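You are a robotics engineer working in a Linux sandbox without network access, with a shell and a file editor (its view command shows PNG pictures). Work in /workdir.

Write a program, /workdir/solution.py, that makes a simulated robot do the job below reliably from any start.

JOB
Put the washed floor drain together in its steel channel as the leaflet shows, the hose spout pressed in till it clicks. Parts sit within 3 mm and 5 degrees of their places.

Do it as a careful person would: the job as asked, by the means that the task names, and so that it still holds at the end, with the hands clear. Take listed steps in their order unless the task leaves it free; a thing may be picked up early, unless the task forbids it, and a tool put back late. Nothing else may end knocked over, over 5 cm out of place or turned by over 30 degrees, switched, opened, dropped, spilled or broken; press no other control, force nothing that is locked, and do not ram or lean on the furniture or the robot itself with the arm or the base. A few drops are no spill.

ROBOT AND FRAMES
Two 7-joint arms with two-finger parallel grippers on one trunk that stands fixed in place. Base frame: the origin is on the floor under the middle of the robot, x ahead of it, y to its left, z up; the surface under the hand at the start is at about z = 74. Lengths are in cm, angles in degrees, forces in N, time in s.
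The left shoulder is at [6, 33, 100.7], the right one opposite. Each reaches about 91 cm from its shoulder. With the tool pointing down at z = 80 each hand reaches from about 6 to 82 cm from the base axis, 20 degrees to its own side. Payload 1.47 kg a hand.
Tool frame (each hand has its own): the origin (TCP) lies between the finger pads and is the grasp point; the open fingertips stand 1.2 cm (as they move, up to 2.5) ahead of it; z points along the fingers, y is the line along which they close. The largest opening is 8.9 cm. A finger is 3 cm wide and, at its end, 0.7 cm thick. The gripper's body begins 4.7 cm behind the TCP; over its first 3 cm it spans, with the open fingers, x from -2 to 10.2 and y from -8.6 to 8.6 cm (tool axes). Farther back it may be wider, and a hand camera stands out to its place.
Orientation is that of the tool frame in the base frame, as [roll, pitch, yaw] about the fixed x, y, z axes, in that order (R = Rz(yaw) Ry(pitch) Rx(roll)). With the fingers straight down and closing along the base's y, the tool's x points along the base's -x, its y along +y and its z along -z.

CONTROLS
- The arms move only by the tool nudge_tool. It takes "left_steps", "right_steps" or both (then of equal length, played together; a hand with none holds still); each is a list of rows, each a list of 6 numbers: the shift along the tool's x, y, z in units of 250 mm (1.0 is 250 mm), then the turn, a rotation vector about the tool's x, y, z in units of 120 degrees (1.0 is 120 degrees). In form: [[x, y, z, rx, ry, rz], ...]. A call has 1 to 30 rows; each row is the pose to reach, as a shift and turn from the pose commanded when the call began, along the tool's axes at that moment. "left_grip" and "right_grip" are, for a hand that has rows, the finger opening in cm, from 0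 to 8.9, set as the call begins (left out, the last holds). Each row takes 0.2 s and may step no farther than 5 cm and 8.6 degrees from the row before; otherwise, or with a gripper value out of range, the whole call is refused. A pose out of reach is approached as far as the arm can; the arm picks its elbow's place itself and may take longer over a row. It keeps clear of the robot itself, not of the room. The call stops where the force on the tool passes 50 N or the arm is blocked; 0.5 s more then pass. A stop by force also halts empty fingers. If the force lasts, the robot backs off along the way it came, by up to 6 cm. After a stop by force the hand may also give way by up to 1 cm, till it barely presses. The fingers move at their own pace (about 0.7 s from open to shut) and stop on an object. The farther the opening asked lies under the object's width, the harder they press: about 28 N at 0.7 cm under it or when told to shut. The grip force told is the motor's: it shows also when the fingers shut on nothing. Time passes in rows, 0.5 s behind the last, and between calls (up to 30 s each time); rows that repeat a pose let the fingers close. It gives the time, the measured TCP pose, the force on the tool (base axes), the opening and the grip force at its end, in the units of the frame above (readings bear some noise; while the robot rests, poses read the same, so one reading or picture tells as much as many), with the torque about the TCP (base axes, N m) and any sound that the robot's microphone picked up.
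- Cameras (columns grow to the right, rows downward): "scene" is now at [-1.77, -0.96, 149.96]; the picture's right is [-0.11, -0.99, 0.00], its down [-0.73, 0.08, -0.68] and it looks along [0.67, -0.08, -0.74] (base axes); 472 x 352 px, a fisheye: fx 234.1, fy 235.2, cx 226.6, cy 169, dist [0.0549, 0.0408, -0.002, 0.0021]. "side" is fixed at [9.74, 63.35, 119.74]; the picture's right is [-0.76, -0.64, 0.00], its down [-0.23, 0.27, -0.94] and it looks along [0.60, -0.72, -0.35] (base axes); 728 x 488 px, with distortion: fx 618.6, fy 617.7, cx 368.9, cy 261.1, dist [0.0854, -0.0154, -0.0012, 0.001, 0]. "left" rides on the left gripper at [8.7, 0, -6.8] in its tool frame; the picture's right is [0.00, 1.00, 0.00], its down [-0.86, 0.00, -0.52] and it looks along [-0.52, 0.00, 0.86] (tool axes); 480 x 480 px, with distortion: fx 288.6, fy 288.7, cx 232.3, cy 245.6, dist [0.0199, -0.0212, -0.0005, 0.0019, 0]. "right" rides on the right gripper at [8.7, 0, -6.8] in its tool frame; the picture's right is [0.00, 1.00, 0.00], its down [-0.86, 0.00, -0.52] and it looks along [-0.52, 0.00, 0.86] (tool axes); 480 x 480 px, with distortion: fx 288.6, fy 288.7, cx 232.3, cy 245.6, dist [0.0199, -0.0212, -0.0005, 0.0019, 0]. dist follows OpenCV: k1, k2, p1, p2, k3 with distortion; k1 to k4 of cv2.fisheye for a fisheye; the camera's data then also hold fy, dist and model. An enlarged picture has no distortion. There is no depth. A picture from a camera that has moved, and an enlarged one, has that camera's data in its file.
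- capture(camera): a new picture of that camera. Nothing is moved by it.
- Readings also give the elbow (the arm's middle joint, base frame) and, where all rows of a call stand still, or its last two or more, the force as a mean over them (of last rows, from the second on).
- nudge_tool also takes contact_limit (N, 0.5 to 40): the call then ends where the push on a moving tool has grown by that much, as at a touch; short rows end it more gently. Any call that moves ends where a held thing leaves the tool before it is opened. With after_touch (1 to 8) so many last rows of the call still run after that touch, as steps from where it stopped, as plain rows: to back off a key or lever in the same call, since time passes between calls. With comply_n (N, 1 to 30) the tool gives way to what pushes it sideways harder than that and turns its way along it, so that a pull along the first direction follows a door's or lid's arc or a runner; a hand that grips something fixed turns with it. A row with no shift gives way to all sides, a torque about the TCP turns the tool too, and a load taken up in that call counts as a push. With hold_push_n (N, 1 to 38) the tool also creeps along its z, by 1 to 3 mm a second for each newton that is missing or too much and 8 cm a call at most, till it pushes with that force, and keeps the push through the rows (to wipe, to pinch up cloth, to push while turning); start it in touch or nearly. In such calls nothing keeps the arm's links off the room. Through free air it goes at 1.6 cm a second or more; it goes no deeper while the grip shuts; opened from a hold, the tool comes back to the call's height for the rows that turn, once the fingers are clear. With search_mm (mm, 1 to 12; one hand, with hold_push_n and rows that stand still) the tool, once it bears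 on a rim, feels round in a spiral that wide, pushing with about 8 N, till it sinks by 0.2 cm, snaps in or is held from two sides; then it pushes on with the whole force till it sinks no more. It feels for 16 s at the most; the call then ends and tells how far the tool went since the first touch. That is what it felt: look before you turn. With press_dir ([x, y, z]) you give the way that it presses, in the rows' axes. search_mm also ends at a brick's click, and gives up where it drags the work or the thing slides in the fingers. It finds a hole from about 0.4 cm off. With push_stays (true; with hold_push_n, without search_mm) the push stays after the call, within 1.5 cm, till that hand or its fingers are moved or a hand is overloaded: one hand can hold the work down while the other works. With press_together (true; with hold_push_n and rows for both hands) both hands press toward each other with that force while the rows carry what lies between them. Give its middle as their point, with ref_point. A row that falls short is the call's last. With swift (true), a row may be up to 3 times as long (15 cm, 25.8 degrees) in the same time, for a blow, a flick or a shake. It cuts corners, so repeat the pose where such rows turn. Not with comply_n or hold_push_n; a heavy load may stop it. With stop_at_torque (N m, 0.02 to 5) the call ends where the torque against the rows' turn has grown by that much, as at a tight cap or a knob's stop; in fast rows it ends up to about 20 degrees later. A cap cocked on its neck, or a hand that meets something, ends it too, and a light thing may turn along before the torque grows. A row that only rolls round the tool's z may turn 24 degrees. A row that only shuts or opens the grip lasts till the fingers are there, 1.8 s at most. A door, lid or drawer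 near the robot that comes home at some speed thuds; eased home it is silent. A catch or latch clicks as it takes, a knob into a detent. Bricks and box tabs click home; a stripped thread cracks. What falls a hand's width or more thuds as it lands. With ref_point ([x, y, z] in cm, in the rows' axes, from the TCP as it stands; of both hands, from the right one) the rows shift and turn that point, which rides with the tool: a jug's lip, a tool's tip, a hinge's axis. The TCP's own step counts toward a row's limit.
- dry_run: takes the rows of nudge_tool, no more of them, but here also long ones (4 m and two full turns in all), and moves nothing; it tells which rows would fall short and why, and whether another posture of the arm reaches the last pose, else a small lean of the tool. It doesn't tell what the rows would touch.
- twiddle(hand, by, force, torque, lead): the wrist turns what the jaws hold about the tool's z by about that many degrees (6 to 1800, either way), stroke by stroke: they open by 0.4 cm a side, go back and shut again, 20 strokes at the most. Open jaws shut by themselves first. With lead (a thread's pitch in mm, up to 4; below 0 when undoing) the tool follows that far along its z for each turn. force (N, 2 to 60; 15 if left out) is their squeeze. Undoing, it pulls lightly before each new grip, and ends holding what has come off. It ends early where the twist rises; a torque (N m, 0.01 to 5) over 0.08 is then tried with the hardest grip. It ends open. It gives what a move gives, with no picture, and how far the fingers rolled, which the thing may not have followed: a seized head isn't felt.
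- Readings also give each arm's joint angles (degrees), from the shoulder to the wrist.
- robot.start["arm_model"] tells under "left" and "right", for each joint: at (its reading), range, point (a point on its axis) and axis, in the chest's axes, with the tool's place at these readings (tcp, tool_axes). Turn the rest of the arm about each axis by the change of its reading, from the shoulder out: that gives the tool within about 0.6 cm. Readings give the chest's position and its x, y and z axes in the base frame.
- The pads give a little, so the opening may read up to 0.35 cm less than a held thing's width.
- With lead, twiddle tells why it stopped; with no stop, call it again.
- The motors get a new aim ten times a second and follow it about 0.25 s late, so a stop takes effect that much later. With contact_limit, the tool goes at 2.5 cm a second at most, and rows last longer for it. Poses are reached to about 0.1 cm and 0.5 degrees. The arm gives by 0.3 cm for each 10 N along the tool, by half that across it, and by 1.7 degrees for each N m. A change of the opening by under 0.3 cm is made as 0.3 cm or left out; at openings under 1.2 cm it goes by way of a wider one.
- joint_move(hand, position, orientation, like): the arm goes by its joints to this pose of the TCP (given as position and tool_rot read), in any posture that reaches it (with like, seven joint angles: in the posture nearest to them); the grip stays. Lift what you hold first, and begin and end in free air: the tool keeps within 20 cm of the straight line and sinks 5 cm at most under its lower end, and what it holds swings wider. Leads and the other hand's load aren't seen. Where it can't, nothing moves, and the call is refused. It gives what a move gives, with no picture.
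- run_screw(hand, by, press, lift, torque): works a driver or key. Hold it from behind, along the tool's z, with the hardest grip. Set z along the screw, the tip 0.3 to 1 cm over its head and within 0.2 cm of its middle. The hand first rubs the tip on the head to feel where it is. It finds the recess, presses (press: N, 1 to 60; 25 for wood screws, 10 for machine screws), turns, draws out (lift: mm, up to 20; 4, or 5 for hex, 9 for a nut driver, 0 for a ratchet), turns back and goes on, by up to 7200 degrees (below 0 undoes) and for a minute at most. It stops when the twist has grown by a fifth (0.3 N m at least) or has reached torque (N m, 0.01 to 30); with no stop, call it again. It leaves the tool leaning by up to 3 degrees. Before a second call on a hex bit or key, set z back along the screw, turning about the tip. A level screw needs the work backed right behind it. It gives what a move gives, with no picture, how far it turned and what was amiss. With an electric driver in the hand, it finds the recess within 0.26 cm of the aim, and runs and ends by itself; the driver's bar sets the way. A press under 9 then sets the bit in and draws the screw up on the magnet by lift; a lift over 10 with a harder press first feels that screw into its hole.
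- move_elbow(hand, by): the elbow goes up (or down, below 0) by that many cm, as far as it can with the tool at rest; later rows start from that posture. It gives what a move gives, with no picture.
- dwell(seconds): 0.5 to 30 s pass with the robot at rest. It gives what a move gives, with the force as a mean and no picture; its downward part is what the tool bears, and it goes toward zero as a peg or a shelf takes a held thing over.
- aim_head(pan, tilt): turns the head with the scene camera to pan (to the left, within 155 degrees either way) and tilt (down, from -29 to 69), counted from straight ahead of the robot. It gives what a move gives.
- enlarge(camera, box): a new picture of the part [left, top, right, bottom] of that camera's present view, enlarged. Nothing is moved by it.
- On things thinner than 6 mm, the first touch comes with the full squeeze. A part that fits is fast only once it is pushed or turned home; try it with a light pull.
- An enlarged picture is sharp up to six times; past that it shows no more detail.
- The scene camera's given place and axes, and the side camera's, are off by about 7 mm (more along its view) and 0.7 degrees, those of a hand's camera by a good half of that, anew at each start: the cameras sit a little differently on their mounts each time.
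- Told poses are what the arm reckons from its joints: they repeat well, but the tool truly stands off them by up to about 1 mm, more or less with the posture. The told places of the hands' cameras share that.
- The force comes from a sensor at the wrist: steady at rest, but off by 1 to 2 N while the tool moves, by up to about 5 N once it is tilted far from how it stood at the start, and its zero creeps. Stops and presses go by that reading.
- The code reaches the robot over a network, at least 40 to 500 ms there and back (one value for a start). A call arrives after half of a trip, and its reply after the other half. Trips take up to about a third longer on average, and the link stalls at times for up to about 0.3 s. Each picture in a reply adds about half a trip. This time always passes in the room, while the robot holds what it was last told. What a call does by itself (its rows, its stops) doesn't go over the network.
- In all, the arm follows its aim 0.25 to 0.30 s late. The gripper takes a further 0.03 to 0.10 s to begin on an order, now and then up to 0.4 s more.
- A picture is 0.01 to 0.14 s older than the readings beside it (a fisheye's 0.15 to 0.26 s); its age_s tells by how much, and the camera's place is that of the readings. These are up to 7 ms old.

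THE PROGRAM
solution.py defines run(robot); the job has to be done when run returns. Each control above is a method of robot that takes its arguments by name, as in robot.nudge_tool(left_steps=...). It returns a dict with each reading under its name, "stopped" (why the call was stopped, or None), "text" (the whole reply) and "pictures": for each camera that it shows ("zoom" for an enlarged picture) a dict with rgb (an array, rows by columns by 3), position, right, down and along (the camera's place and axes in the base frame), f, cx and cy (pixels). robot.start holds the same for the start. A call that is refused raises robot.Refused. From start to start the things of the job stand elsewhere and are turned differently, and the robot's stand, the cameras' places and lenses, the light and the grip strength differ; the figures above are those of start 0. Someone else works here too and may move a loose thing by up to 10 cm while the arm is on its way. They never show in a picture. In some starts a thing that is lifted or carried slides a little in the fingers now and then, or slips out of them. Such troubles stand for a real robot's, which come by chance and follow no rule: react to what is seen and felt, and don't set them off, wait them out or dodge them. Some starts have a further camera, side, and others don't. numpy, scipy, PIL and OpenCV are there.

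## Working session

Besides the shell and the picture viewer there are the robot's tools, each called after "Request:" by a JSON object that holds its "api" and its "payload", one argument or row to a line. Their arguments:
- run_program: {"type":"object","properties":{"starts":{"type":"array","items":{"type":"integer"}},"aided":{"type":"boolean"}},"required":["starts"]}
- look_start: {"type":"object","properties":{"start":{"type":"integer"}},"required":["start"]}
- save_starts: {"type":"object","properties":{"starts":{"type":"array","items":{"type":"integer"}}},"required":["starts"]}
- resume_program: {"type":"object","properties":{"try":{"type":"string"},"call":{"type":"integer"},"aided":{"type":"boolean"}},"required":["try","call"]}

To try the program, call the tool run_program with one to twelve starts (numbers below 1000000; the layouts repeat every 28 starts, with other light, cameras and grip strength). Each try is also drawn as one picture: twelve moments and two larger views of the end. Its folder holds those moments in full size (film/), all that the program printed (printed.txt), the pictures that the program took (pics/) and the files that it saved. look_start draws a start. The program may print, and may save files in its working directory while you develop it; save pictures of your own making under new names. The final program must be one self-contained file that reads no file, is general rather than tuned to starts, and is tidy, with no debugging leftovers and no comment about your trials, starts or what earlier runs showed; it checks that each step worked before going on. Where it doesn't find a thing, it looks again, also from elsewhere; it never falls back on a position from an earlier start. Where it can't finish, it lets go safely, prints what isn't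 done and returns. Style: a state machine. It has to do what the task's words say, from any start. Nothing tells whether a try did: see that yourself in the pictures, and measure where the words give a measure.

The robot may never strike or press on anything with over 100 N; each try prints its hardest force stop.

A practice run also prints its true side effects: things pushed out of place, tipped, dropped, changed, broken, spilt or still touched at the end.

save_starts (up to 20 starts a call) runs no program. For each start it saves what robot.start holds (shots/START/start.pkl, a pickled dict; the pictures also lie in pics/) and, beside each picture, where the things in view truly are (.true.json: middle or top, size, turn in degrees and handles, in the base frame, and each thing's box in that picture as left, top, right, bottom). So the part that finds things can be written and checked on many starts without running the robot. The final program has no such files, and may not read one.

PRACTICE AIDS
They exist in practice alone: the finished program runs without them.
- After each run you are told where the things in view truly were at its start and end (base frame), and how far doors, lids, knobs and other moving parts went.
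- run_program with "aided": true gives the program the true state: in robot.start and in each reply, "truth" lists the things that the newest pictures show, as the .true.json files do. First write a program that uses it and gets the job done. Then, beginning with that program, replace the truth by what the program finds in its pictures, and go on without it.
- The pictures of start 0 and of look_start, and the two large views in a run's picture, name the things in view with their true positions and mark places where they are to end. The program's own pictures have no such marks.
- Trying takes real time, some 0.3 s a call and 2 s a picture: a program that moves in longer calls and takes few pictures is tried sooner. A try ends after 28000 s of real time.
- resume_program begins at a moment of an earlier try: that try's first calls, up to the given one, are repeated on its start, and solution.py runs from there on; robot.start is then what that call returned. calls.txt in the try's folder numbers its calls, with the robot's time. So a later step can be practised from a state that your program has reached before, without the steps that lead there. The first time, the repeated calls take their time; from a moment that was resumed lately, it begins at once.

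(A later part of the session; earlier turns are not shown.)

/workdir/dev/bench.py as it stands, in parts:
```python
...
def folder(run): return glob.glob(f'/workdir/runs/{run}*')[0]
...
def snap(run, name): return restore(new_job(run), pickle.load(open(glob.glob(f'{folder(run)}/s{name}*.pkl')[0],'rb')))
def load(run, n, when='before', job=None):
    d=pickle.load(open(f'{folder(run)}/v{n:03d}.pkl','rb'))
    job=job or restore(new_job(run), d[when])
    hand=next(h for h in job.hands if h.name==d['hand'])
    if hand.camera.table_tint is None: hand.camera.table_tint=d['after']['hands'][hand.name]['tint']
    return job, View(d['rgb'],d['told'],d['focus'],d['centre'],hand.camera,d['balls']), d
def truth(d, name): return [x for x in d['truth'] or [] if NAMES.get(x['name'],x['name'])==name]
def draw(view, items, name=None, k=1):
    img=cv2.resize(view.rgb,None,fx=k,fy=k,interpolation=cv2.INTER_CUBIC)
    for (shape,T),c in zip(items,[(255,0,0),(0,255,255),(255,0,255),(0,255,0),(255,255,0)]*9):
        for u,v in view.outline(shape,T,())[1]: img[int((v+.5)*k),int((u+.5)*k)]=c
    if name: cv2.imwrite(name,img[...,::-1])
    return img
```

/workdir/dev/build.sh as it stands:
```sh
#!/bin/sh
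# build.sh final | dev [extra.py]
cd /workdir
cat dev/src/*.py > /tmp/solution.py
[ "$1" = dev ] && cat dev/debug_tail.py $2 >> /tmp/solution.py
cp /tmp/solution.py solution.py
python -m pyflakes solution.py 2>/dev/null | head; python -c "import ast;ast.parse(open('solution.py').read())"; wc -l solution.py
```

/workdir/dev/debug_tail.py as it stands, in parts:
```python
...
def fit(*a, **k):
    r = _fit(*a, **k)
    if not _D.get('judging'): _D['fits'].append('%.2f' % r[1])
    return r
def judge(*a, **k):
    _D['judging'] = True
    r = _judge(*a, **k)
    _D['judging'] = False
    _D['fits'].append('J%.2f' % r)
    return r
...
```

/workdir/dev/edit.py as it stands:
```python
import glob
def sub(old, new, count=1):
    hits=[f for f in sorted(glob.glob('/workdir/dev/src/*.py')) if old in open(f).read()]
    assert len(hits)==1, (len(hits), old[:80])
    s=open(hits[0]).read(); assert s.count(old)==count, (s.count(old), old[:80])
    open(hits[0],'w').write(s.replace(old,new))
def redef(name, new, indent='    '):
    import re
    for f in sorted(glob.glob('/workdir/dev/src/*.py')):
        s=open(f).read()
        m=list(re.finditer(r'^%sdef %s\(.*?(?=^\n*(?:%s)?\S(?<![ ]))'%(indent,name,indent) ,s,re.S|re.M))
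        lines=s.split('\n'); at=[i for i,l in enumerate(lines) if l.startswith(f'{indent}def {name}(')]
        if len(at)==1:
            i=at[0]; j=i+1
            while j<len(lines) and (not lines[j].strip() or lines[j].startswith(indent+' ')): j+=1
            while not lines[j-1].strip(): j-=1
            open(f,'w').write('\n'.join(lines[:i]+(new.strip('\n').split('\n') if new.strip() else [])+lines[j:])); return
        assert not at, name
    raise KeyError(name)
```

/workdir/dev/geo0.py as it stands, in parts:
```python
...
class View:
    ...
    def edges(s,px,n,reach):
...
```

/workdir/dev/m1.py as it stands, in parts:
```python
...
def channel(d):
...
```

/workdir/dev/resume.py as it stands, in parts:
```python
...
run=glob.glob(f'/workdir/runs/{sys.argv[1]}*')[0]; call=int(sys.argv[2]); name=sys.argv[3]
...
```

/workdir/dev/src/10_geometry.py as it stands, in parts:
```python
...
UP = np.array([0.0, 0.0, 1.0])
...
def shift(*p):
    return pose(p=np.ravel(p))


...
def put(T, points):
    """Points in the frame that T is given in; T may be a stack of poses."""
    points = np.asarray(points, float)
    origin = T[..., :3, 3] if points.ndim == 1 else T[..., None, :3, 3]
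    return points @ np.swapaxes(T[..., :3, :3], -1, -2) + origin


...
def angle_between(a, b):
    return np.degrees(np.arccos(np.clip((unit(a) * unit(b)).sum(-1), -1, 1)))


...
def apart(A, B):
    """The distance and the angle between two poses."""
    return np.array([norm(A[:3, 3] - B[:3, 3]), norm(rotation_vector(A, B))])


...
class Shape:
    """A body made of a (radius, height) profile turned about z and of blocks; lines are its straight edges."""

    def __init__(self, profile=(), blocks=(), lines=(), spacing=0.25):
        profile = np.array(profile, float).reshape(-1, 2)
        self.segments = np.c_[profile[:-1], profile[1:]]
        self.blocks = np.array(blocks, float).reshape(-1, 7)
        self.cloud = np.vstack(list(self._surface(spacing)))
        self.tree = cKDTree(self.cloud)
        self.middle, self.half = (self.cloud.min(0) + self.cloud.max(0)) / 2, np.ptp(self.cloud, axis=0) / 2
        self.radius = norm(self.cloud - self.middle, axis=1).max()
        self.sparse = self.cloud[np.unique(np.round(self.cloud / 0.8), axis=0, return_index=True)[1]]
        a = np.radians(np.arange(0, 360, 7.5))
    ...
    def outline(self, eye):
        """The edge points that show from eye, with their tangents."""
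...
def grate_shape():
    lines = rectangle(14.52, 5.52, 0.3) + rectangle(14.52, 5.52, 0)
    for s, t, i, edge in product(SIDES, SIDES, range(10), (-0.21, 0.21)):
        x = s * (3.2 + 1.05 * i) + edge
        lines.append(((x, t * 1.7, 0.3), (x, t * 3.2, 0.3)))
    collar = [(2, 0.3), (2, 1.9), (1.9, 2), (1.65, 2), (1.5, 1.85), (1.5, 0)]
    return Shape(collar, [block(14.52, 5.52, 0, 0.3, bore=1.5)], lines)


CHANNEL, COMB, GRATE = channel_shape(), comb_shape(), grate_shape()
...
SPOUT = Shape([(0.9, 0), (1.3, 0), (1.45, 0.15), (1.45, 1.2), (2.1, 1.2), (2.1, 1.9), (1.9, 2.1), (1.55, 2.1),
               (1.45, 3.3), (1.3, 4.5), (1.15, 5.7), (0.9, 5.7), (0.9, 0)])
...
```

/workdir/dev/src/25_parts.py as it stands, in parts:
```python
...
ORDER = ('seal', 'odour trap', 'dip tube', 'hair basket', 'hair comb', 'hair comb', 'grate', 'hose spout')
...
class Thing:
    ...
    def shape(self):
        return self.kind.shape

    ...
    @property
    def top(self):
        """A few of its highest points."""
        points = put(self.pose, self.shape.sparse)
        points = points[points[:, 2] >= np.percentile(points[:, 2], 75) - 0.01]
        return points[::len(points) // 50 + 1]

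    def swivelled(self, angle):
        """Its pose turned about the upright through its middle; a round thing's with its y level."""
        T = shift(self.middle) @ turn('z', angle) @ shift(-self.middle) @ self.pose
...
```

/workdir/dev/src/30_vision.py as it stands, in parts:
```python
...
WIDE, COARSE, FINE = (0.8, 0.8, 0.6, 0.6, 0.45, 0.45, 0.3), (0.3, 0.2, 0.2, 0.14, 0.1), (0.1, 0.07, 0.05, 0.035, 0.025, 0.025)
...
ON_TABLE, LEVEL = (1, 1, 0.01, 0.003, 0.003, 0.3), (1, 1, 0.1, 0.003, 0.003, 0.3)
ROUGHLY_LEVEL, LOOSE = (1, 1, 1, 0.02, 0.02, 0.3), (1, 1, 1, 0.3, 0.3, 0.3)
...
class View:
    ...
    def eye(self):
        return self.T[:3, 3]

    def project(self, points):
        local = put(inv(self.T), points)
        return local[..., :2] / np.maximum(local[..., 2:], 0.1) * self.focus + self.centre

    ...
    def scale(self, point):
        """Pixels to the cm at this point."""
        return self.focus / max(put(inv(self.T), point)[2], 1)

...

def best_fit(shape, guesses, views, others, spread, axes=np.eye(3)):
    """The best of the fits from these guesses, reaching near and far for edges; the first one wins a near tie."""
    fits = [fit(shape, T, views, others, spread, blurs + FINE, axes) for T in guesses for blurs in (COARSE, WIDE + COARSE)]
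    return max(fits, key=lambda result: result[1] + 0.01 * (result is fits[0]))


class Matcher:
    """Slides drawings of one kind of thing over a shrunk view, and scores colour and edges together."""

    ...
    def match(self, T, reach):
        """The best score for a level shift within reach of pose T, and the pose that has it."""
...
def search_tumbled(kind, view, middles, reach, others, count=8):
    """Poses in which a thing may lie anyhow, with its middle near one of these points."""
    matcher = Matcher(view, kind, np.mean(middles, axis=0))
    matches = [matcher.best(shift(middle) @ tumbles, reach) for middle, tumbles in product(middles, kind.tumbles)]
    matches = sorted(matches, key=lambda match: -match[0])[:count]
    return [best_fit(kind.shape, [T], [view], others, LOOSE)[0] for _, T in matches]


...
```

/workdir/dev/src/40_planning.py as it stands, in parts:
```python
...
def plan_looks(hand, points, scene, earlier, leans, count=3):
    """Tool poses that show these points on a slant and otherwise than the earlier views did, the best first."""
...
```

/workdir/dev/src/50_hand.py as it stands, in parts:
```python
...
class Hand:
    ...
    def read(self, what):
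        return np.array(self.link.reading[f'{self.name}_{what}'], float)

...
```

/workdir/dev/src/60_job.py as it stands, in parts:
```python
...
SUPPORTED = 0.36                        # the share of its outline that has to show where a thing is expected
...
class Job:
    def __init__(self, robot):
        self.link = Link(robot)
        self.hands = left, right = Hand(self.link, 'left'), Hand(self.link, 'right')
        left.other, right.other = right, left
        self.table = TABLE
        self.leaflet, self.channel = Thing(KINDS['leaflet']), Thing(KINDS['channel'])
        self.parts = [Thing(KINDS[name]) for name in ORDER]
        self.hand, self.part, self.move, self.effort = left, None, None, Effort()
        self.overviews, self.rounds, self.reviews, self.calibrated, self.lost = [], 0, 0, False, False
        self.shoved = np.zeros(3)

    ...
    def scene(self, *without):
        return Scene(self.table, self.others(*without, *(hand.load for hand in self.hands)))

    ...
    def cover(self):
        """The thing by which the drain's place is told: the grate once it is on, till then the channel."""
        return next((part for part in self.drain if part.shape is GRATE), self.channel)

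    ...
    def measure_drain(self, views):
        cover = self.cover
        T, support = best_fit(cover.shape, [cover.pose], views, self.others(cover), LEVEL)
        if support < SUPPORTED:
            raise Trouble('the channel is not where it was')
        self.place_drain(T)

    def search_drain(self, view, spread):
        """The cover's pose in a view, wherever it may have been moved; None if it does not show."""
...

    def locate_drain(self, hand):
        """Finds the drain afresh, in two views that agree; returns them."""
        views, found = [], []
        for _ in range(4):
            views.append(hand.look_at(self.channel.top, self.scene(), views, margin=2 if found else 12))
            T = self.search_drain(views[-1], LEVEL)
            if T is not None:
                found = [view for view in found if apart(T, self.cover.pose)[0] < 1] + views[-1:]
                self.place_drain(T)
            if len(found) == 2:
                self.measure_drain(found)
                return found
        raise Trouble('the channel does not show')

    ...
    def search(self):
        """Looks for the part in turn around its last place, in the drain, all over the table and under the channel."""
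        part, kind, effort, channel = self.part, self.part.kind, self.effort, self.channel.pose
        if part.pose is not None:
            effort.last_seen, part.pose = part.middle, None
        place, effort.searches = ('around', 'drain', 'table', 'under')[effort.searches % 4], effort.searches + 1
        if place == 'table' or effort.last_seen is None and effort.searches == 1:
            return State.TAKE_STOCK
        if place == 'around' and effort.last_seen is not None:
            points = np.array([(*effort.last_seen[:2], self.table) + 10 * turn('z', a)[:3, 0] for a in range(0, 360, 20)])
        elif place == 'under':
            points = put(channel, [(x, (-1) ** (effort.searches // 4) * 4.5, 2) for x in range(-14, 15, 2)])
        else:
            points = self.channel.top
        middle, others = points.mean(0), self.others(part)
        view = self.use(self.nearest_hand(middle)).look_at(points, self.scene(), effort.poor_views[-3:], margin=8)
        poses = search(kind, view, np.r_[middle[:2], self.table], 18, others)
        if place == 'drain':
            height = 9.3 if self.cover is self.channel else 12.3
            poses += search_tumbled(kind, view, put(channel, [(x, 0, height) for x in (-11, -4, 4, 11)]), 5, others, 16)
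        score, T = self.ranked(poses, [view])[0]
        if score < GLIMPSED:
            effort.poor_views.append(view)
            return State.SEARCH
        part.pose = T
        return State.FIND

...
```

View /tmp/s.png

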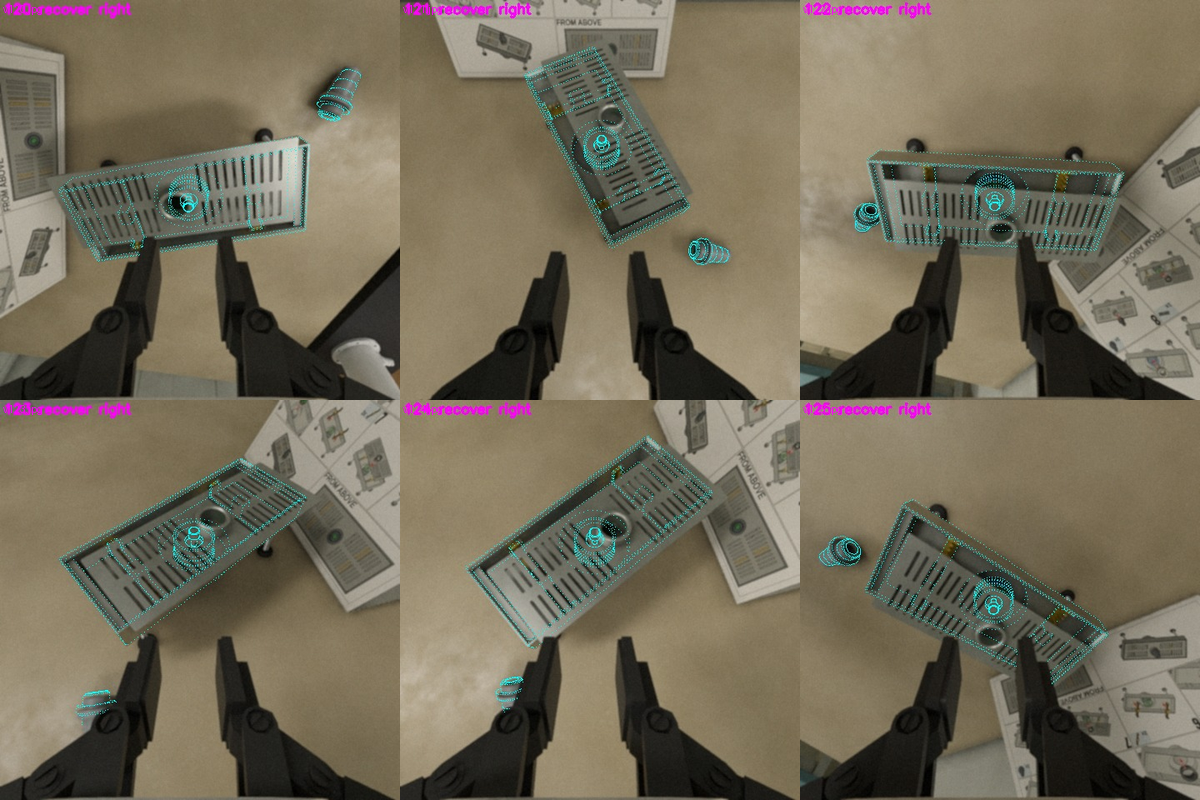

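```bash
cd /workdir; cat > /tmp/e.py <<'EOF'
exec(open('dev/edit.py').read())
sub("""        self.hand, self.part, self.move, self.effort = left""","""        self.grate = self.parts[ORDER.index('grate')]
        self.hand, self.part, self.move, self.effort = left""")
sub("""        return next((part for part in self.drain if part.shape is GRATE), self.channel)""",
"""        return self.grate if self.grate.done else self.channel""")
sub('''    def locate_drain(self, hand):''','''    def spot_loose_grate(self, view):
        """Looks whether the grate lies askew on the channel and hides it."""
        grate, others = self.grate, self.others(self.grate, *self.drain)
        if (grate.done or grate is self.part) and all(hand.load is not grate for hand in self.hands):
            poses = search(grate.kind, view, put(self.channel.pose, (0, 0, 10.6)), 14, others, LOOSE, 2)
            T = max(poses, key=lambda T: judge(grate.kind, T, [view], others), default=None)
            if T is not None and fit(GRATE, T, [view], others, LOOSE, FINE)[1] > SUPPORTED:
                grate.pose, grate.done = T, False
                return True
        return False

    def locate_drain(self, hand):''')
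sub("""            T = self.search_drain(views[-1], LEVEL)
            if T is not None:
                found""","""            T = self.search_drain(views[-1], LEVEL)
            if T is None and self.spot_loose_grate(views[-1]):
                T = self.search_drain(views[-1], LEVEL)
            if T is not None:
                found""")
sub("height = 9.3 if self.cover is self.channel else 12.3","height = 12 if self.grate.done or part is self.grate else 9.3")
EOF
python /tmp/e.py; cat > /tmp/t.py <<'EOF'
exec(open('/workdir/dev/bench.py').read())
for n in range(120,134):
    job,view,d=load('022_start8',n)
    t0=time.time()
    a=job.search_drain(view,LEVEL); g=job.spot_loose_grate(view); 
    others=job.others(*job.drain)
    T=job.search_drain(view,LEVEL)
    s=fit(CHANNEL,job.channel.pose,[view],others,LEVEL,FINE)[1]
    print(n,a is not None,g,g and (job.grate.middle-truth(d,'grate')[0]['centre'], fit(GRATE,job.grate.pose,[view],(),LOOSE,FINE)[1].round(2)),None if T is None else apart(T,job.channel.pose),round(s,2),len(view.outline(CHANNEL,job.channel.pose,others)[0]),'%.0fs'%(time.time()-t0))
EOF
python /tmp/t.py
```

```text
120 False False False None 0.2 1033 4s
121 False False False None 0.25 1080 2s
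122 False False False None 0.24 1034 3s
123 False True (array([ 0.  , -0.07, -0.12]), np.float64(0.53)) [0.03 0.6 ] 0.47 453 2s
124 False True (array([ 0.07, -0.05, -0.35]), np.float64(0.52)) [0.04 0.68] 0.42 593 3s
125 False True (array([ 0.16, -0.29, -0.28]), np.float64(0.55)) [0.05 0.41] 0.38 578 3s
126 False False False None 0.2 1028 4s
127 False True (array([ 0.1 , -0.21,  0.11]), np.float64(0.56)) [0.07 0.43] 0.46 386 3s
128 False True (array([ 0.08, -0.14, -0.02]), np.float64(0.59)) [0.07 0.73] 0.49 332 4s
129 False True (array([ 0.12, -0.13, -0.09]), np.float64(0.61)) [0.06 0.32] 0.44 531 3s
130 False False False None 0.23 1006 3s
131 False True (array([-1.55, -0.51,  0.22]), np.float64(0.38)) [0.21 0.39] 0.39 477 2s
132 False True (array([ 0.06, -0.19, -0.02]), np.float64(0.62)) [0.07 0.37] 0.41 525 3s
133 False True (array([ 0.08, -0.19,  0.11]), np.float64(0.62)) [0.06 0.63] 0.44 474 2s
```

```bash
cd /workdir; cat > /tmp/t.py <<'EOF'
exec(open('/workdir/dev/bench.py').read())
job,view,d=load('022_start8',132); job.spot_loose_grate(view); G=job.grate.pose
for n in (120,121,122,126,130,131):
    job,view,d=load('022_start8',n); k=job.grate.kind
    t0=time.time(); others=job.others(job.grate,*job.drain); top=put(job.channel.pose,(0,0,10.6))
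    m=Matcher(view,k,top,others)
    print(n,'true match %.2f'%m.match(G,1)[0],'support %.2f'%fit(GRATE,G,[view],(),LOOSE)[1],'scale',m.view.scale(top).round(1))
    for name,poses in (('rest',search(k,view,top,14,others,LOOSE,2)),('tumb',search_tumbled(k,view,[top+UP],8,others))):
        print('  ',name,[(min(apart(T@s,G) [0]+apart(T@s,G)[1]/10 for s in k.spins).round(1),fit(GRATE,T,[view],(),LOOSE,FINE)[1].round(2).item(),m.match(T,.5)[0].__round__(2)) for T in poses],'%.0fs'%(time.time()-t0))
EOF
python /tmp/t.py | sed 's/np.float64//g'
```

```text
120 true match 1.10 support 0.58 scale 2.3
   rest [((26.4), 0.29, 0.41)] 2s
   tumb [((1.8), 0.44, 1.1), ((2.5), 0.4, 1.04)] 2s
121 true match 0.88 support 0.63 scale 2.3
   rest [((12.2), 0.19, 0.45)] 2s
   tumb [((3.7), 0.36, 0.83), ((0.8), 0.55, 0.85)] 2s
122 true match 0.78 support 0.61 scale 2.3
   rest [((16.1), 0.13, 0.54)] 2s
   tumb [((2.2), 0.4, 0.75), ((10.9), 0.19, 0.56)] 2s
126 true match 1.20 support 0.55 scale 2.3
   rest [((27.3), 0.25, 0.51)] 2s
   tumb [((0.2), 0.55, 1.19), ((1.8), 0.42, 1.11)] 2s
130 true match 0.83 support 0.55 scale 2.3
   rest [((26.3), 0.18, 0.58)] 2s
   tumb [((1.2), 0.45, 0.81), ((0.1), 0.55, 0.83)] 2s
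131 true match 0.93 support 0.50 scale 2.3
   rest [((24.2), 0.17, 0.71), ((2.3), 0.38, 0.96)] 2s
   tumb [((16.8), 0.13, 0.9), ((2.0), 0.39, 0.93)] 2s
```

```bash
cd /workdir; cat > /tmp/e.py <<'EOF'
exec(open('dev/edit.py').read())
sub('''    """A body made of a (radius, height) profile turned about z and of blocks; lines are its straight edges."""

    def __init__(self, profile=(), blocks=(), lines=(), spacing=0.25):
''','''    """A body made of a (radius, height) profile turned about z and of blocks.

    lines are its straight edges; echoes are the shifts along x at which these nearly match themselves.
    """

    def __init__(self, profile=(), blocks=(), lines=(), spacing=0.25, echoes=()):
        self.echoes = echoes
''')
sub("bore=1.5)], lines)","bore=1.5)], lines, echoes=(-2.1, -1.05, 1.05, 2.1))")
redef('best_fit','''
def best_fit(shape, guesses, views, others, spread, axes=np.eye(3)):
    """The best of the fits from these guesses, reaching near and far for edges; the first one wins a near tie."""
    fits = [fit(shape, T, views, others, spread, blurs + FINE, axes) for T in guesses for blurs in (COARSE, WIDE + COARSE)]
    best = max(fits, key=lambda result: result[1])[0]
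    fits += [fit(shape, best @ shift(x, 0, 0), views, others, spread, axes=axes) for x in shape.echoes]
    return max(fits, key=lambda result: result[1] + 0.01 * (result is fits[0]))
''','')
redef('spot_loose_grate','''
    def spot_loose_grate(self, view):
        """Looks whether the grate lies askew on the channel and hides it."""
        grate, others = self.grate, self.others(self.grate, *self.drain)
        if not (grate.done or grate is self.part) or any(hand.load is grate for hand in self.hands):
            return False
        poses = search_tumbled(grate.kind, view, [put(self.channel.pose, (0, 0, 11.6))], 8, others)
        T, support = best_fit(GRATE, poses, [view], others, LOOSE)
        if support > SUPPORTED + 0.08:
            grate.pose, grate.done = T, False
        return grate.pose is T
''')
EOF
python /tmp/e.py; cat > /tmp/t.py <<'EOF'
exec(open('/workdir/dev/bench.py').read())
for n in list(range(120,140))+[110,111,118,119]:
    job,view,d=load('022_start8',n); job.grate.pose=None; job.part=job.grate
    for h in job.hands: h.load=None
    t0=time.time()
    g=job.spot_loose_grate(view); 
    others=job.others(*job.drain)
    T=job.search_drain(view,LEVEL)
    s=fit(CHANNEL,job.channel.pose,[view],others,LEVEL,FINE)[1]
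    print(n,g,g and (job.grate.middle-truth(d,'grate')[0]['centre'], fit(GRATE,job.grate.pose,[view],(),LOOSE,FINE)[1].round(2)),None if T is None else apart(T,job.channel.pose),round(s,2),len(view.outline(CHANNEL,job.channel.pose,others)[0]),'%.0fs'%(time.time()-t0))
EOF
python /tmp/t.py | sed 's/np.float64//g'
```

```text
120 False False None 0.2 1033 5s
121 True (array([-0.14, -0.24,  0.16]), (0.55)) None 0.35 639 4s
122 False False None 0.24 1034 4s
123 True (array([-0.11, -0.07, -0.05]), (0.48)) [0.05 0.56] 0.41 586 3s
124 True (array([ 0.07, -0.08, -0.23]), (0.53)) [0.03 0.68] 0.45 540 4s
125 True (array([ 0.09, -0.21, -0.07]), (0.6)) [0.06 0.42] 0.41 537 4s
126 True (array([ 0.08, -0.14, -0.03]), (0.55)) [0.4  0.41] 0.34 381 3s
127 True (array([-0.06, -0.09, -0.08]), (0.48)) [0.06 0.41] 0.4 533 3s
128 True (array([ 0.08, -0.14, -0.05]), (0.59)) [0.07 0.73] 0.49 334 4s
129 True (array([ 0.03, -0.21, -0.16]), (0.54)) [0.05 0.3 ] 0.37 695 3s
130 True (array([ 0.09, -0.18, -0.01]), (0.55)) None 0.42 441 4s
131 True (array([-0.06, -0.09,  0.06]), (0.5)) [0.23 0.44] 0.43 487 3s
132 True (array([ 0.25, -0.51, -0.65]), (0.51)) None 0.35 695 3s
133 True (array([ 0.08, -0.19,  0.12]), (0.62)) [0.06 0.63] 0.44 474 3s
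134 True (array([ 0.  ,  0.13, -0.59]), (0.46)) None 0.28 600 4s
135 True (array([ 0.03, -0.21, -0.14]), (0.54)) [0.06 0.33] 0.38 693 3s
136 True (array([ 0.02, -0.2 , -0.13]), (0.54)) [0.07 0.39] 0.38 692 4s
137 True (array([ 0.09, -0.11, -0.04]), (0.59)) [0.05 0.74] 0.49 336 4s
138 True (array([ 0.08, -0.17, -0.04]), (0.54)) None 0.42 439 4s
139 True (array([-0.04, -0.1 ,  0.02]), (0.49)) [0.21 0.44] 0.42 488 3s
110 False False [0.07 0.08] 0.54 1076 4s
111 False False [0.04 0.05] 0.52 1080 4s
118 False False [0.05 0.1 ] 0.52 1071 5s
119 False False [0.08 0.21] 0.51 1008 4s
```

```bash
cd /workdir; cat dev/resume.py; cat > /tmp/hook.py <<'EOF'
def HOOK(job, state):
    job.lost = True; job.reviews = 1
    job.run(state)
EOF
python dev/resume.py 022_start8 427 recover /tmp/hook.py
```

```text
# resume.py RUN CALL STATE [hook.py] -> builds solution.py that continues from that snapshot (state: find/plan/inspect/check/press/next_part)
import sys, pickle, zlib, base64, glob, os, numpy as np
run=glob.glob(f'/workdir/runs/{sys.argv[1]}*')[0]; call=int(sys.argv[2]); name=sys.argv[3]
start=pickle.load(open(run+'/start.pkl','rb'))
start['pictures']={k:dict(v,rgb=v['rgb']*0) for k,v in start['pictures'].items() if k in('left','right')}
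snap=pickle.load(open(sorted(f for f in glob.glob(f'{run}/s*_{name}.pkl') if int(os.path.basename(f)[1:4])<=call)[-1],'rb'))
open('/tmp/res.py','w').write('RESUME = %r\n'%base64.b64encode(zlib.compress(pickle.dumps((start,snap,name,call)))).decode()+(open(sys.argv[4]).read() if len(sys.argv)>4 else ''))
os.system('/workdir/dev/build.sh dev /tmp/res.py'); print(run)
2014 solution.py
/workdir/runs/022_start8
```

Request:
{"api": "resume_program", "payload": {
  "try": "022_start8",
  "call": 427,
  "aided": true
}}

```text
start 8: the program ran to its end; ended at 1275 s after 143 calls; force stops 0; side effects: none; picture: runs/023_start8/film.png
truly, at the start (base frame, cm): drain channel middle [64.3, -6.5, 79.3], turned -153.0 degrees; drain seal middle [57.7, 12.1, 75.2], turned 127.0 degrees; odour trap middle [62.7, 24.1, 76.7], turned 22.0 degrees; dip tube middle [47.8, 28.4, 76.4], turned 96.0 degrees; hair basket middle [75.0, 14.3, 75.4], turned 2.0 degrees; hair comb middle [64.5, -31.4, 75.1], turned 6.0 degrees; hair comb middle [44.4, -30.7, 75.1], turned -75.0 degrees; drain grate middle [84.2, -37.3, 75.0], turned -143.0 degrees; hose spout middle [48.2, -24.5, 75.8], turned -98.0 degrees
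truly, at the end (base frame, cm): drain channel middle [64.3, -6.5, 79.3], turned -153.0 degrees; drain seal middle [64.4, -6.5, 78.9], turned 134.0 degrees; odour trap middle [64.4, -6.5, 78.3], turned -48.0 degrees; dip tube middle [64.4, -6.4, 79.4], turned 102.0 degrees; hair basket middle [64.4, -6.4, 82.4], turned -83.0 degrees; hair comb middle [56.5, -10.5, 82.6], turned 27.0 degrees; hair comb middle [72.3, -2.7, 82.6], turned -153.0 degrees; drain grate middle [64.4, -6.4, 85.0], turned -153.0 degrees; hose spout middle [64.4, -6.4, 87.7], turned 58.0 degrees
The grate sits within 0.9 mm and 0.4 degrees of its place.
CHECK: the hose spout does not show in its place
The hose spout sits within 0.3 mm and 0.6 degrees of its place.
The drain is put together.
real 995 s, calls 570, pictures 41
```

```bash
cd /workdir; grep -v "^  c" runs/023_start8/log.txt | cut -c1-190 | head -80; awk '/^SEAT hose/{f=1} f' runs/023_start8/log.txt | grep "^  c" | cut -c1-170 | head -20
```

```text
RECOVER grate real 664 call 427
    v0 0.12 0.18 0.21 J0.69 J0.78 J1.29 0.22 0.43 0.58 0.58 0.45 J0.71 0.44  | hannel e[ 0.18 -0.18 -0.05] tilt 0/0 | grate e[ 0.06 -0.12 -0.02] tilt 0/0
    v1 0.20 0.43 0.43 J0.73 J0.86 J0.86 0.43 0.42  | hannel e[ 0.14 -0.22 -0.08] tilt 0/0 | grate e[ 0.06 -0.12 -0.02] tilt 0/0
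FIND grate real 683 call 432
    v2 0.41 0.52 0.60 J1.32 J1.38 J1.47  | hannel e[ 0.14 -0.22 -0.08] tilt 0/0 | grate e[ 0.15 -0.17 -0.02] tilt 1/0
    v3 0.56 0.56 0.56 J1.34 J1.34 J1.34  | hannel e[ 0.14 -0.22 -0.08] tilt 0/0 | grate e[ 0.13 -0.21 -0.06] tilt 1/0
PLAN grate real 700 call 437
  -> PICK right cost 0.35 grip [0.   0.   3.09] lean 0 w 4
PICK grate real 702 call 437
    v4 0.54  | hannel e[ 0.14 -0.22 -0.08] tilt 0/0 | grate e[ 0.   -0.19 -0.06] tilt 0/0
    v5 0.56  | hannel e[ 0.14 -0.22 -0.08] tilt 0/0 | grate e[ 0.03 -0.19 -0.06] tilt 0/0
    v6 0.56  | hannel e[ 0.14 -0.22 -0.08] tilt 0/0 | grate e[ 0.03 -0.21 -0.06] tilt 0/0
INSPECT grate real 720 call 448
  -> SEAT right cost 0.05 grip [-0.   -0.02  3.11] lean 0 w 4
    v7 0.50  | hannel e[ 0.14 -0.22 -0.08] tilt 0/0 | grate e[-0.   -0.19 -0.04] tilt 0/0
SEAT grate real 722 call 449
    v8 0.27 0.27 0.52 J0.92 J1.04 J1.56 0.52  | hannel e[ 0.06 -0.22 -0.07] tilt 0/0 | grate e[ 0.05 -0.18 -0.02] tilt 0/0
    v9 0.51 0.51 J1.29 J1.29 0.51 0.55  | hannel e[ 0.09 -0.19 -0.01] tilt 0/0 | grate e[ 0.05 -0.17 -0.02] tilt 0/0
    v10 0.52  | hannel e[ 0.09 -0.19 -0.01] tilt 0/0 | grate e[ 0.01 -0.17 -0.02] tilt 0/1
    v11 0.53  | hannel e[ 0.09 -0.19 -0.01] tilt 0/0 | grate e[-0.04 -0.17 -0.06] tilt 0/0
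    v12 0.58 0.12  | hannel e[ 0.09 -0.19 -0.01] tilt 0/0 | grate e[-0.05 -0.18  0.04] tilt 0/0
CHECK grate real 778 call 470
    v13   | hannel e[ 0.09 -0.19 -0.01] tilt 0/0 | grate e[-0.05 -0.18  0.04] tilt 0/0
    v14 0.53 0.58  | hannel e[ 0.15 -0.19 -0.06] tilt 0/0 | grate e[-0.02 -0.15  0.04] tilt 0/0
NEXT_PART grate real 790 call 476
FIND hose spout real 790 call 476
    v15 J1.88 J0.91 0.50 0.20 0.50 0.21 0.20 0.50 J1.88 J1.34 J1.89 J1.38 J1.27 J1.88  | hannel e[ 0.15 -0.19 -0.06] tilt 0/0 |  spout e[ 0.04 -0.21 -0.09] tilt 104/104
    v16 0.10 0.11 J1.71 J0.75 J0.61 J0.57 0.43 0.43 0.43 0.20 J1.71 J1.70 J1.70 J1.21  | hannel e[ 0.15 -0.19 -0.06] tilt 0/0 |  spout e[ 0.09 -0.19 -0.06] tilt 104/104
PLAN hose spout real 808 call 482
  -> PICK left cost 5.93 grip [-1.32  0.    1.2 ] lean 105 w 4.2
PICK hose spout real 814 call 482
    v17 0.59  | hannel e[ 0.15 -0.19 -0.06] tilt 0/0 |  spout e[-0.08 -0.22 -0.07] tilt 104/104
    v18 0.66  | hannel e[ 0.15 -0.19 -0.06] tilt 0/0 |  spout e[-0.13 -0.21 -0.07] tilt 104/104
    v19 0.63  | hannel e[ 0.15 -0.19 -0.06] tilt 0/0 |  spout e[-0.16 -0.28 -0.07] tilt 104/104
INSPECT hose spout real 840 call 498
  -> HAND_OVER left cost 6.12 grip [-0.   -0.    3.72] lean 0 w 4.2
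    v20 0.66  | hannel e[ 0.15 -0.19 -0.06] tilt 0/0 |  spout e[-0.22 -0.1  -0.2 ] tilt 104/104
HAND_OVER hose spout real 842 call 499
    v21 0.45  | hannel e[ 0.15 -0.19 -0.06] tilt 0/0 |  spout e[-0.08 -0.25  0.05] tilt 67/66
    v22   | hannel e[ 0.15 -0.19 -0.06] tilt 0/0 |  spout e[-0.08 -0.25  0.05] tilt 67/66
    v23 0.47  | hannel e[ 0.15 -0.19 -0.06] tilt 0/0 |  spout e[-0.08 -0.29  0.06] tilt 67/66
    v24   | hannel e[ 0.15 -0.19 -0.06] tilt 0/0 |  spout e[-0.08 -0.29  0.06] tilt 67/66
INSPECT hose spout real 880 call 514
  -> SEAT right cost 0.47 grip [-0.06 -0.11  3.83] lean 2 w 4.2
    v25 0.63  | hannel e[ 0.15 -0.19 -0.06] tilt 0/0 |  spout e[-0.   -0.26 -0.09] tilt 66/66
SEAT hose spout real 882 call 515
    v26 0.58 0.60  | hannel e[ 0.07 -0.12 -0.1 ] tilt 0/0 |  spout e[ 0.01 -0.22 -0.13] tilt 0/0
    v27   | hannel e[ 0.07 -0.12 -0.1 ] tilt 0/0 |  spout e[ 0.01 -0.22 -0.13] tilt 0/0
    v28 0.61  | hannel e[ 0.07 -0.12 -0.1 ] tilt 0/0 |  spout e[-0.02 -0.26 -0.14] tilt 0/0
    v29 0.60 0.13  | hannel e[ 0.07 -0.12 -0.1 ] tilt 0/0 |  spout e[ 0.06 -0.25 -0.04] tilt 0/0
CHECK hose spout real 906 call 526
    v30   | hannel e[ 0.07 -0.12 -0.1 ] tilt 0/0 |  spout e[ 0.06 -0.25 -0.04] tilt 0/0
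  TROUBLE the hose spout does not show in its place
    v31 0.55 0.35  | hannel e[ 0.04 -0.13 -0.07] tilt 0/0 |  spout e[ 0.06 -0.25 -0.04] tilt 0/0
RECOVER hose spout real 915 call 530
    v32 0.24 0.66 0.66 J0.81 J1.61 J1.61 0.67  | hannel e[ 0.08 -0.02 -0.03] tilt 0/0 |  spout e[ 0.06 -0.25 -0.04] tilt 0/0
    v33 0.66 0.12 0.65 J1.47 J0.72 J1.47 0.64 0.64  | hannel e[ 0.04 -0.08 -0.01] tilt 0/0 |  spout e[ 0.06 -0.25 -0.04] tilt 0/0
FIND hose spout real 929 call 535
    v34 0.18 0.58 0.16 0.13 0.15 0.57 J0.61 J1.24 J0.74 J0.62 J0.77 J1.23  | hannel e[ 0.04 -0.08 -0.01] tilt 0/0 |  spout e[ 0.11 -0.37 -0.11] tilt 0/0
    v35 0.38 0.41 0.11 0.15 J1.27 J1.28 J0.37 J0.53  | hannel e[ 0.04 -0.08 -0.01] tilt 0/0 |  spout e[ 0.03 -0.33 -0.03] tilt 0/0
CHECK hose spout real 942 call 540
    v36   | hannel e[ 0.04 -0.08 -0.01] tilt 0/0 |  spout e[ 0.03 -0.33 -0.03] tilt 0/0
    v37 0.42 0.49  | hannel e[ 0.09 -0.25  0.05] tilt 0/0 |  spout e[ 0.06 -0.35  0.01] tilt 1/0
PRESS hose spout real 957 call 548
    v38 0.66  | hannel e[ 0.04 -0.11 -0.07] tilt 0/0 |  spout e[ 0.06 -0.35  0.01] tilt 1/0
CHECK hose spout real 975 call 557
    v39   | hannel e[ 0.04 -0.11 -0.07] tilt 0/0 |  spout e[-0.06 -0.22 -0.15] tilt 0/0
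    v40 0.38 0.46  | hannel e[ 0.11 -0.27 -0.  ] tilt 0/0 |  spout e[-0.01 -0.36 -0.06] tilt 1/0
NEXT_PART hose spout real 989 call 565
FINISH hose spout real 989 call 565
  c516 nudge r n9 t1151 [55.75 -1.28 94.35] F [-0.9 -1.2 -0.4] w 4.05 23.2 q [18 25  4 92 34 69 23] 
  c517 nudge r n9 t1154 [64.33 -6.22 91.57] F [-0.1 -0.4  0.2] w 4.05 22.4 q [28 39 -6 70  5 74 40] 
  c520 nudge r n4 L5 t1158 [64.29 -6.24 90.22] F [-0.5 -0.5  0.4] w 4.05 22.8 q [28 40 -6 71  6 72 40] 
  c522 nudge r n2 t1160 [64.3  -6.24 90.38] F [-0.3 -0.5  0.4] w 4.05 23.0 q [28 40 -6 71  6 72 40] 
  c523 nudge r n11 L4.5 t1163 [64.27 -6.23 88.72] F [-0.4 -1.   0.3] w 4.05 22.9 q [28 40 -6 73  6 69 40] 
  c524 nudge r n4 t1165 [64.25 -6.13 88.71] F [ 0.  -0.4  0.4] w 5.01 0.0 q [28 40 -6 73  6 69 40] 
  c525 nudge r n3 t1166 [64.27 -6.24 91.72] F [-0.4 -0.6  0. ] w 5.01 0.1 q [28 39 -6 70  5 74 40] 
  c527 nudge r n5 t1169 [ 57.48  -4.5  101.54] F [-0.2 -0.1  0. ] w 5.01 0.1 q [ 40  14  -8  95 -10  61  51] 
  c529 nudge r n13 t1173 [ 60.79 -12.4  101.62] F [-0.3 -0.2 -0.4] w 5.01 0.0 q [ 19  12  -2  97  12  60 -48] 
  c531 nudge r n7 t1179 [ 53.06 -25.2  105.92] F [-0.5 -0.4 -0.8] w 5.01 0.1 q [  7 -15 -12 129  47  54 -89] 
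  c533 nudge r n8 t1184 [ 57.2  -11.4  105.77] F [-0.7 -0.7 -0.1] w 5.01 0.0 q [ 16   8  -2  96  22  70 -97] 
  c534 nudge r n7 t1186 [ 58.67  -0.95 103.35] F [-0.5  0.   0.1] w 5.01 0.0 q [  29   30    4   65   -2   85 -102] 
  c536 nudge r n8 t1192 [ 60.72  -5.46 102.91] F [-0.5  0.3  0.2] w 5.01 0.1 q [  32   11    2  101  -29   50 -116] 
  c538 nudge r n9 t1198 [ 61.9  -10.75 101.25] F [-0.2  0.   0.4] w 5.01 0.1 q [ 25  15  -2  94  -6  59 -89] 
  c539 nudge r n9 t1201 [ 62.57 -13.   101.44] F [-0.3  0.   0. ] w 5.01 0.1 q [ 21  18  -8  89  17  67 -67] 
  c541 nudge r n9 t1206 [ 61.62 -10.13 101.2 ] F [-0.3 -0.2  0.3] w 5.01 0.1 q [ 28  14  -3  95  -9  58 -94] 
  c542 nudge r n9 t1210 [ 60.8   -5.57 102.98] F [-0.4  0.6  0.7] w 5.01 0.1 q [  32   11    1  101  -29   50 -117] 
  c544 nudge r n11 t1213 [ 61.92  -7.97 101.43] F [0.  0.5 0.2] w 5.01 0.1 q [ 32  15  -4  95 -16  56 -62] 
  c545 nudge r n11 t1216 [ 62.83  -9.72 100.29] F [0.6 0.  0.3] w 5.01 0.0 q [ 35  19 -13  90  -1  61 -10] 
  c546 nudge r n11 t1219 [ 63.5  -10.87  99.57] F [-0.9 -0.4  0. ] w 5.01 0.1 q [ 34  24 -19  84  13  67  46] 
```

```bash
cd /workdir; cat > /tmp/t.py <<'EOF'
exec(open('/workdir/dev/bench.py').read())
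tiles=[]
for run,n,when in (('023_start8',30,'after'),('023_start8',31,'after'),('023_start8',39,'after'),('023_start8',40,'after')):
    job,view,d=load(run,n,when)
    p=job.parts[-1]; T,s=fit(SPOUT,p.pose,[view],job.others(p),LOOSE)
    print(n,round(s,2),view.scale(p.middle).round(1))
    c=view.project(p.middle).astype(int); r=int(4.5*view.scale(p.middle))
    for items in ([],[(SPOUT,T)]):
        img=draw(view,items,k=2); tiles.append(cv2.resize(img[max(2*(c[1]-r),0):2*(c[1]+r),max(2*(c[0]-r),0):2*(c[0]+r)],(340,340),interpolation=cv2.INTER_AREA))
cv2.imwrite('/tmp/s.png',np.vstack([np.hstack(tiles[0::2]),np.hstack(tiles[1::2])])[...,::-1])
EOF
python /tmp/t.py
```

```text
30 0.4 32.5
31 0.4 32.5
39 0.58 34.5
40 0.56 33.7
```

View /tmp/s.png

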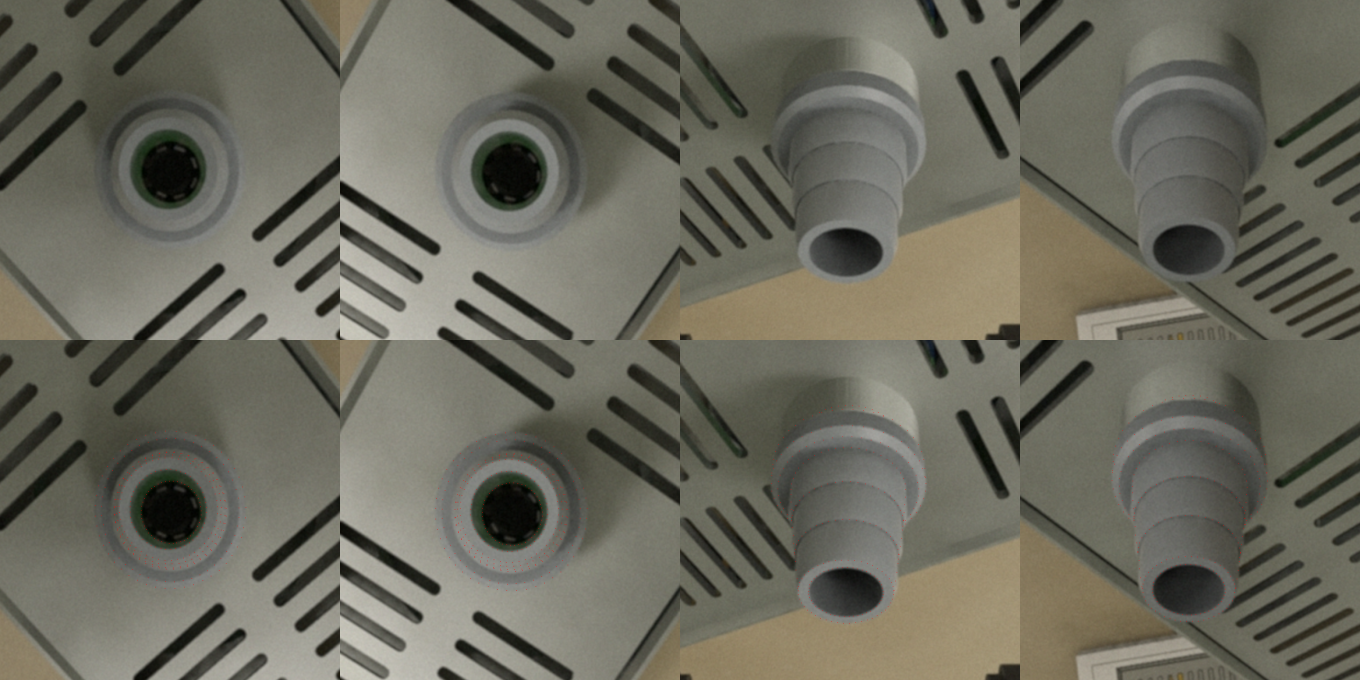

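```bash
cd /workdir; cat > /tmp/e.py <<'EOF'
exec(open('dev/edit.py').read())
redef('top','''
    def top(self):
        """A few points that lie over its upper parts, level with its highest."""
        points = put(self.pose, self.shape.sparse)
        points = points[points[:, 2] >= np.percentile(points[:, 2], 75) - 0.01]
        points[:, 2] = points[:, 2].max()
        return points[::len(points) // 50 + 1]
''')
EOF
python /tmp/e.py; cat > /tmp/t.py <<'EOF'
exec(open('/workdir/dev/bench.py').read())
for run in ('022_start9','022_start10','022_start11'):
  for f in sorted(glob.glob(folder(run)+'/s*_check.pkl')):
    job=snap(run,f.split('/s')[-1][:-4]); hand=job.hand; p=job.part; views=[]; out=''
    for i in range(2):
        T=plan_looks(hand,p.top,job.scene(),views,range(-30,61,15))[0]@hand.lens_pose
        views.append(NS(T=T,eye=T[:3,3])); out+=' slant %.0f dist %.0f'%(angle_between(p.top.mean(0)-T[:3,3],-UP),norm(p.top.mean(0)-T[:3,3]))
    print(run,p.kind.name,out,'between %.0f'%angle_between(views[0].eye-p.middle,views[1].eye-p.middle))
EOF
python /tmp/t.py
```

```text
022_start9 seal  slant 31 dist 21 slant 31 dist 21 between 46
022_start9 seal  slant 31 dist 21 slant 31 dist 21 between 46
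022_start9 seal  slant 31 dist 21 slant 31 dist 21 between 46
022_start9 odour trap  slant 31 dist 21 slant 31 dist 21 between 43
022_start9 dip tube  slant 31 dist 21 slant 31 dist 21 between 44
022_start9 hair basket  slant 31 dist 21 slant 31 dist 21 between 45
022_start9 hair comb  slant 31 dist 21 slant 31 dist 21 between 50
022_start9 hair comb  slant 31 dist 21 slant 44 dist 21 between 50
022_start9 grate  slant 31 dist 21 slant 31 dist 21 between 48
022_start9 hose spout  slant 1 dist 21 slant 44 dist 26 between 41
022_start9 hose spout  slant 1 dist 21 slant 44 dist 21 between 39
022_start10 seal  slant 31 dist 21 slant 31 dist 21 between 46
022_start10 seal  slant 31 dist 21 slant 31 dist 21 between 46
022_start10 odour trap  slant 31 dist 21 slant 31 dist 21 between 43
022_start10 dip tube  slant 31 dist 21 slant 31 dist 21 between 44
022_start10 hair basket  slant 31 dist 21 slant 31 dist 21 between 45
022_start10 hair comb  slant 31 dist 21 slant 29 dist 21 between 44
022_start10 hair comb  slant 31 dist 21 slant 29 dist 21 between 45
022_start10 grate  slant 31 dist 21 slant 29 dist 21 between 46
022_start10 hose spout  slant 1 dist 21 slant 44 dist 21 between 40
022_start10 hose spout  slant 1 dist 21 slant 29 dist 21 between 26
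022_start11 seal  slant 31 dist 21 slant 31 dist 21 between 46
022_start11 seal  slant 31 dist 21 slant 31 dist 21 between 46
022_start11 odour trap  slant 31 dist 21 slant 31 dist 21 between 43
022_start11 dip tube  slant 31 dist 21 slant 31 dist 21 between 44
022_start11 hair basket  slant 31 dist 21 slant 31 dist 21 between 46
022_start11 hair comb  slant 31 dist 21 slant 31 dist 21 between 50
022_start11 hair comb  slant 31 dist 21 slant 31 dist 21 between 46
022_start11 grate  slant 31 dist 21 slant 31 dist 21 between 47
022_start11 hose spout  slant 14 dist 21 slant 31 dist 21 between 39
022_start11 hose spout  slant 14 dist 21 slant 31 dist 21 between 30
```

```bash
cd /workdir; cat > /tmp/e.py <<'EOF'
exec(open('dev/edit.py').read())
sub("points[:, 2] = points[:, 2].max()","points[:, 2] = put(self.pose, self.shape.cloud)[:, 2].max()")
EOF
python /tmp/e.py; python /tmp/t.py | grep -v "slant 31 dist 21 slant 31"; python dev/t6.py 2>&1 | head -3; cat dev/t6.py
```

```text
022_start9 hair comb  slant 31 dist 21 slant 44 dist 21 between 50
022_start9 hose spout  slant 31 dist 21 slant 29 dist 21 between 42
022_start10 hair comb  slant 31 dist 21 slant 29 dist 21 between 44
022_start10 hair comb  slant 31 dist 21 slant 29 dist 21 between 45
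022_start10 grate  slant 31 dist 21 slant 29 dist 21 between 45
Traceback (most recent call last):
  File "/workdir/dev/t6.py", line 3, in <module>
    rng=np.random.default_rng(int(sys.argv[1])); t0=time.time()
# planner test: the present part has fallen (table or channel floor), any resting tilt
exec(open('/workdir/dev/t4.py').read().split("if __name__")[0])
rng=np.random.default_rng(int(sys.argv[1])); t0=time.time()
cases=[(i,t,w) for i in map(int,sys.argv[3].split(',')) for t in KINDS[ORDER[i]].tilts for w in sys.argv[4].split(',')]
while time.time()-t0<float(sys.argv[2]):
  for i,tilt,where in cases:
    if time.time()-t0>float(sys.argv[2]): break
    while True:
        s=rng.integers(14); job=layout(s)
        if any(p.pose is None for p in job.parts): continue
        for j,p in enumerate(job.parts[:i]):
            p.seat=p.kind.seats[-1 if j==5 else 0]; p.pose=job.channel.pose@p.seat; p.done=True
        job.part=p=job.parts[i]; ok=False
        for _ in range(50):
            if where=='table':
                a=rng.uniform(.2,1); xy=a*p.middle[:2]+(1-a)*job.channel.pose[:2,3]+rng.normal(0,4,2); T=shift(*xy,74)@p.kind.resting(tilt,rng.uniform(0,360))
            else:
                T=job.channel.pose@shift(rng.choice([-1,1])*rng.uniform(4,12),rng.uniform(-4,4),7.47)@p.kind.resting(tilt,rng.uniform(0,360))
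            pts=put(T,p.shape.sparse); pts=pts[pts[:,2]>pts[:,2].min()+.3]
            if Scene(-np.inf,job.others(p)).room(np.c_[pts,np.zeros(len(pts))]).min()>.2 and (where!='table' or beside(put(inv(job.channel.pose),pts))>1): ok=True; break
        if ok: break
    p.pose=T; line='%2d %s %d %s %s out %.1f:'%(s,p.kind.name[-5:],tilt,where,(p.middle[:2] if where=='table' else put(inv(job.channel.pose),p.middle)[:2]).round(),beside(put(inv(job.channel.pose)@T,p.shape.sparse)))
    for _ in range(3):
        text,on=describe(job); line+=' '+text
        if not on or on.state is not State.PUT_DOWN: break
        p.pose=on.target; line+=' -> tilt %.0f;'%angle_between(p.pose[:3,2],UP)
    print(line,flush=True)
```

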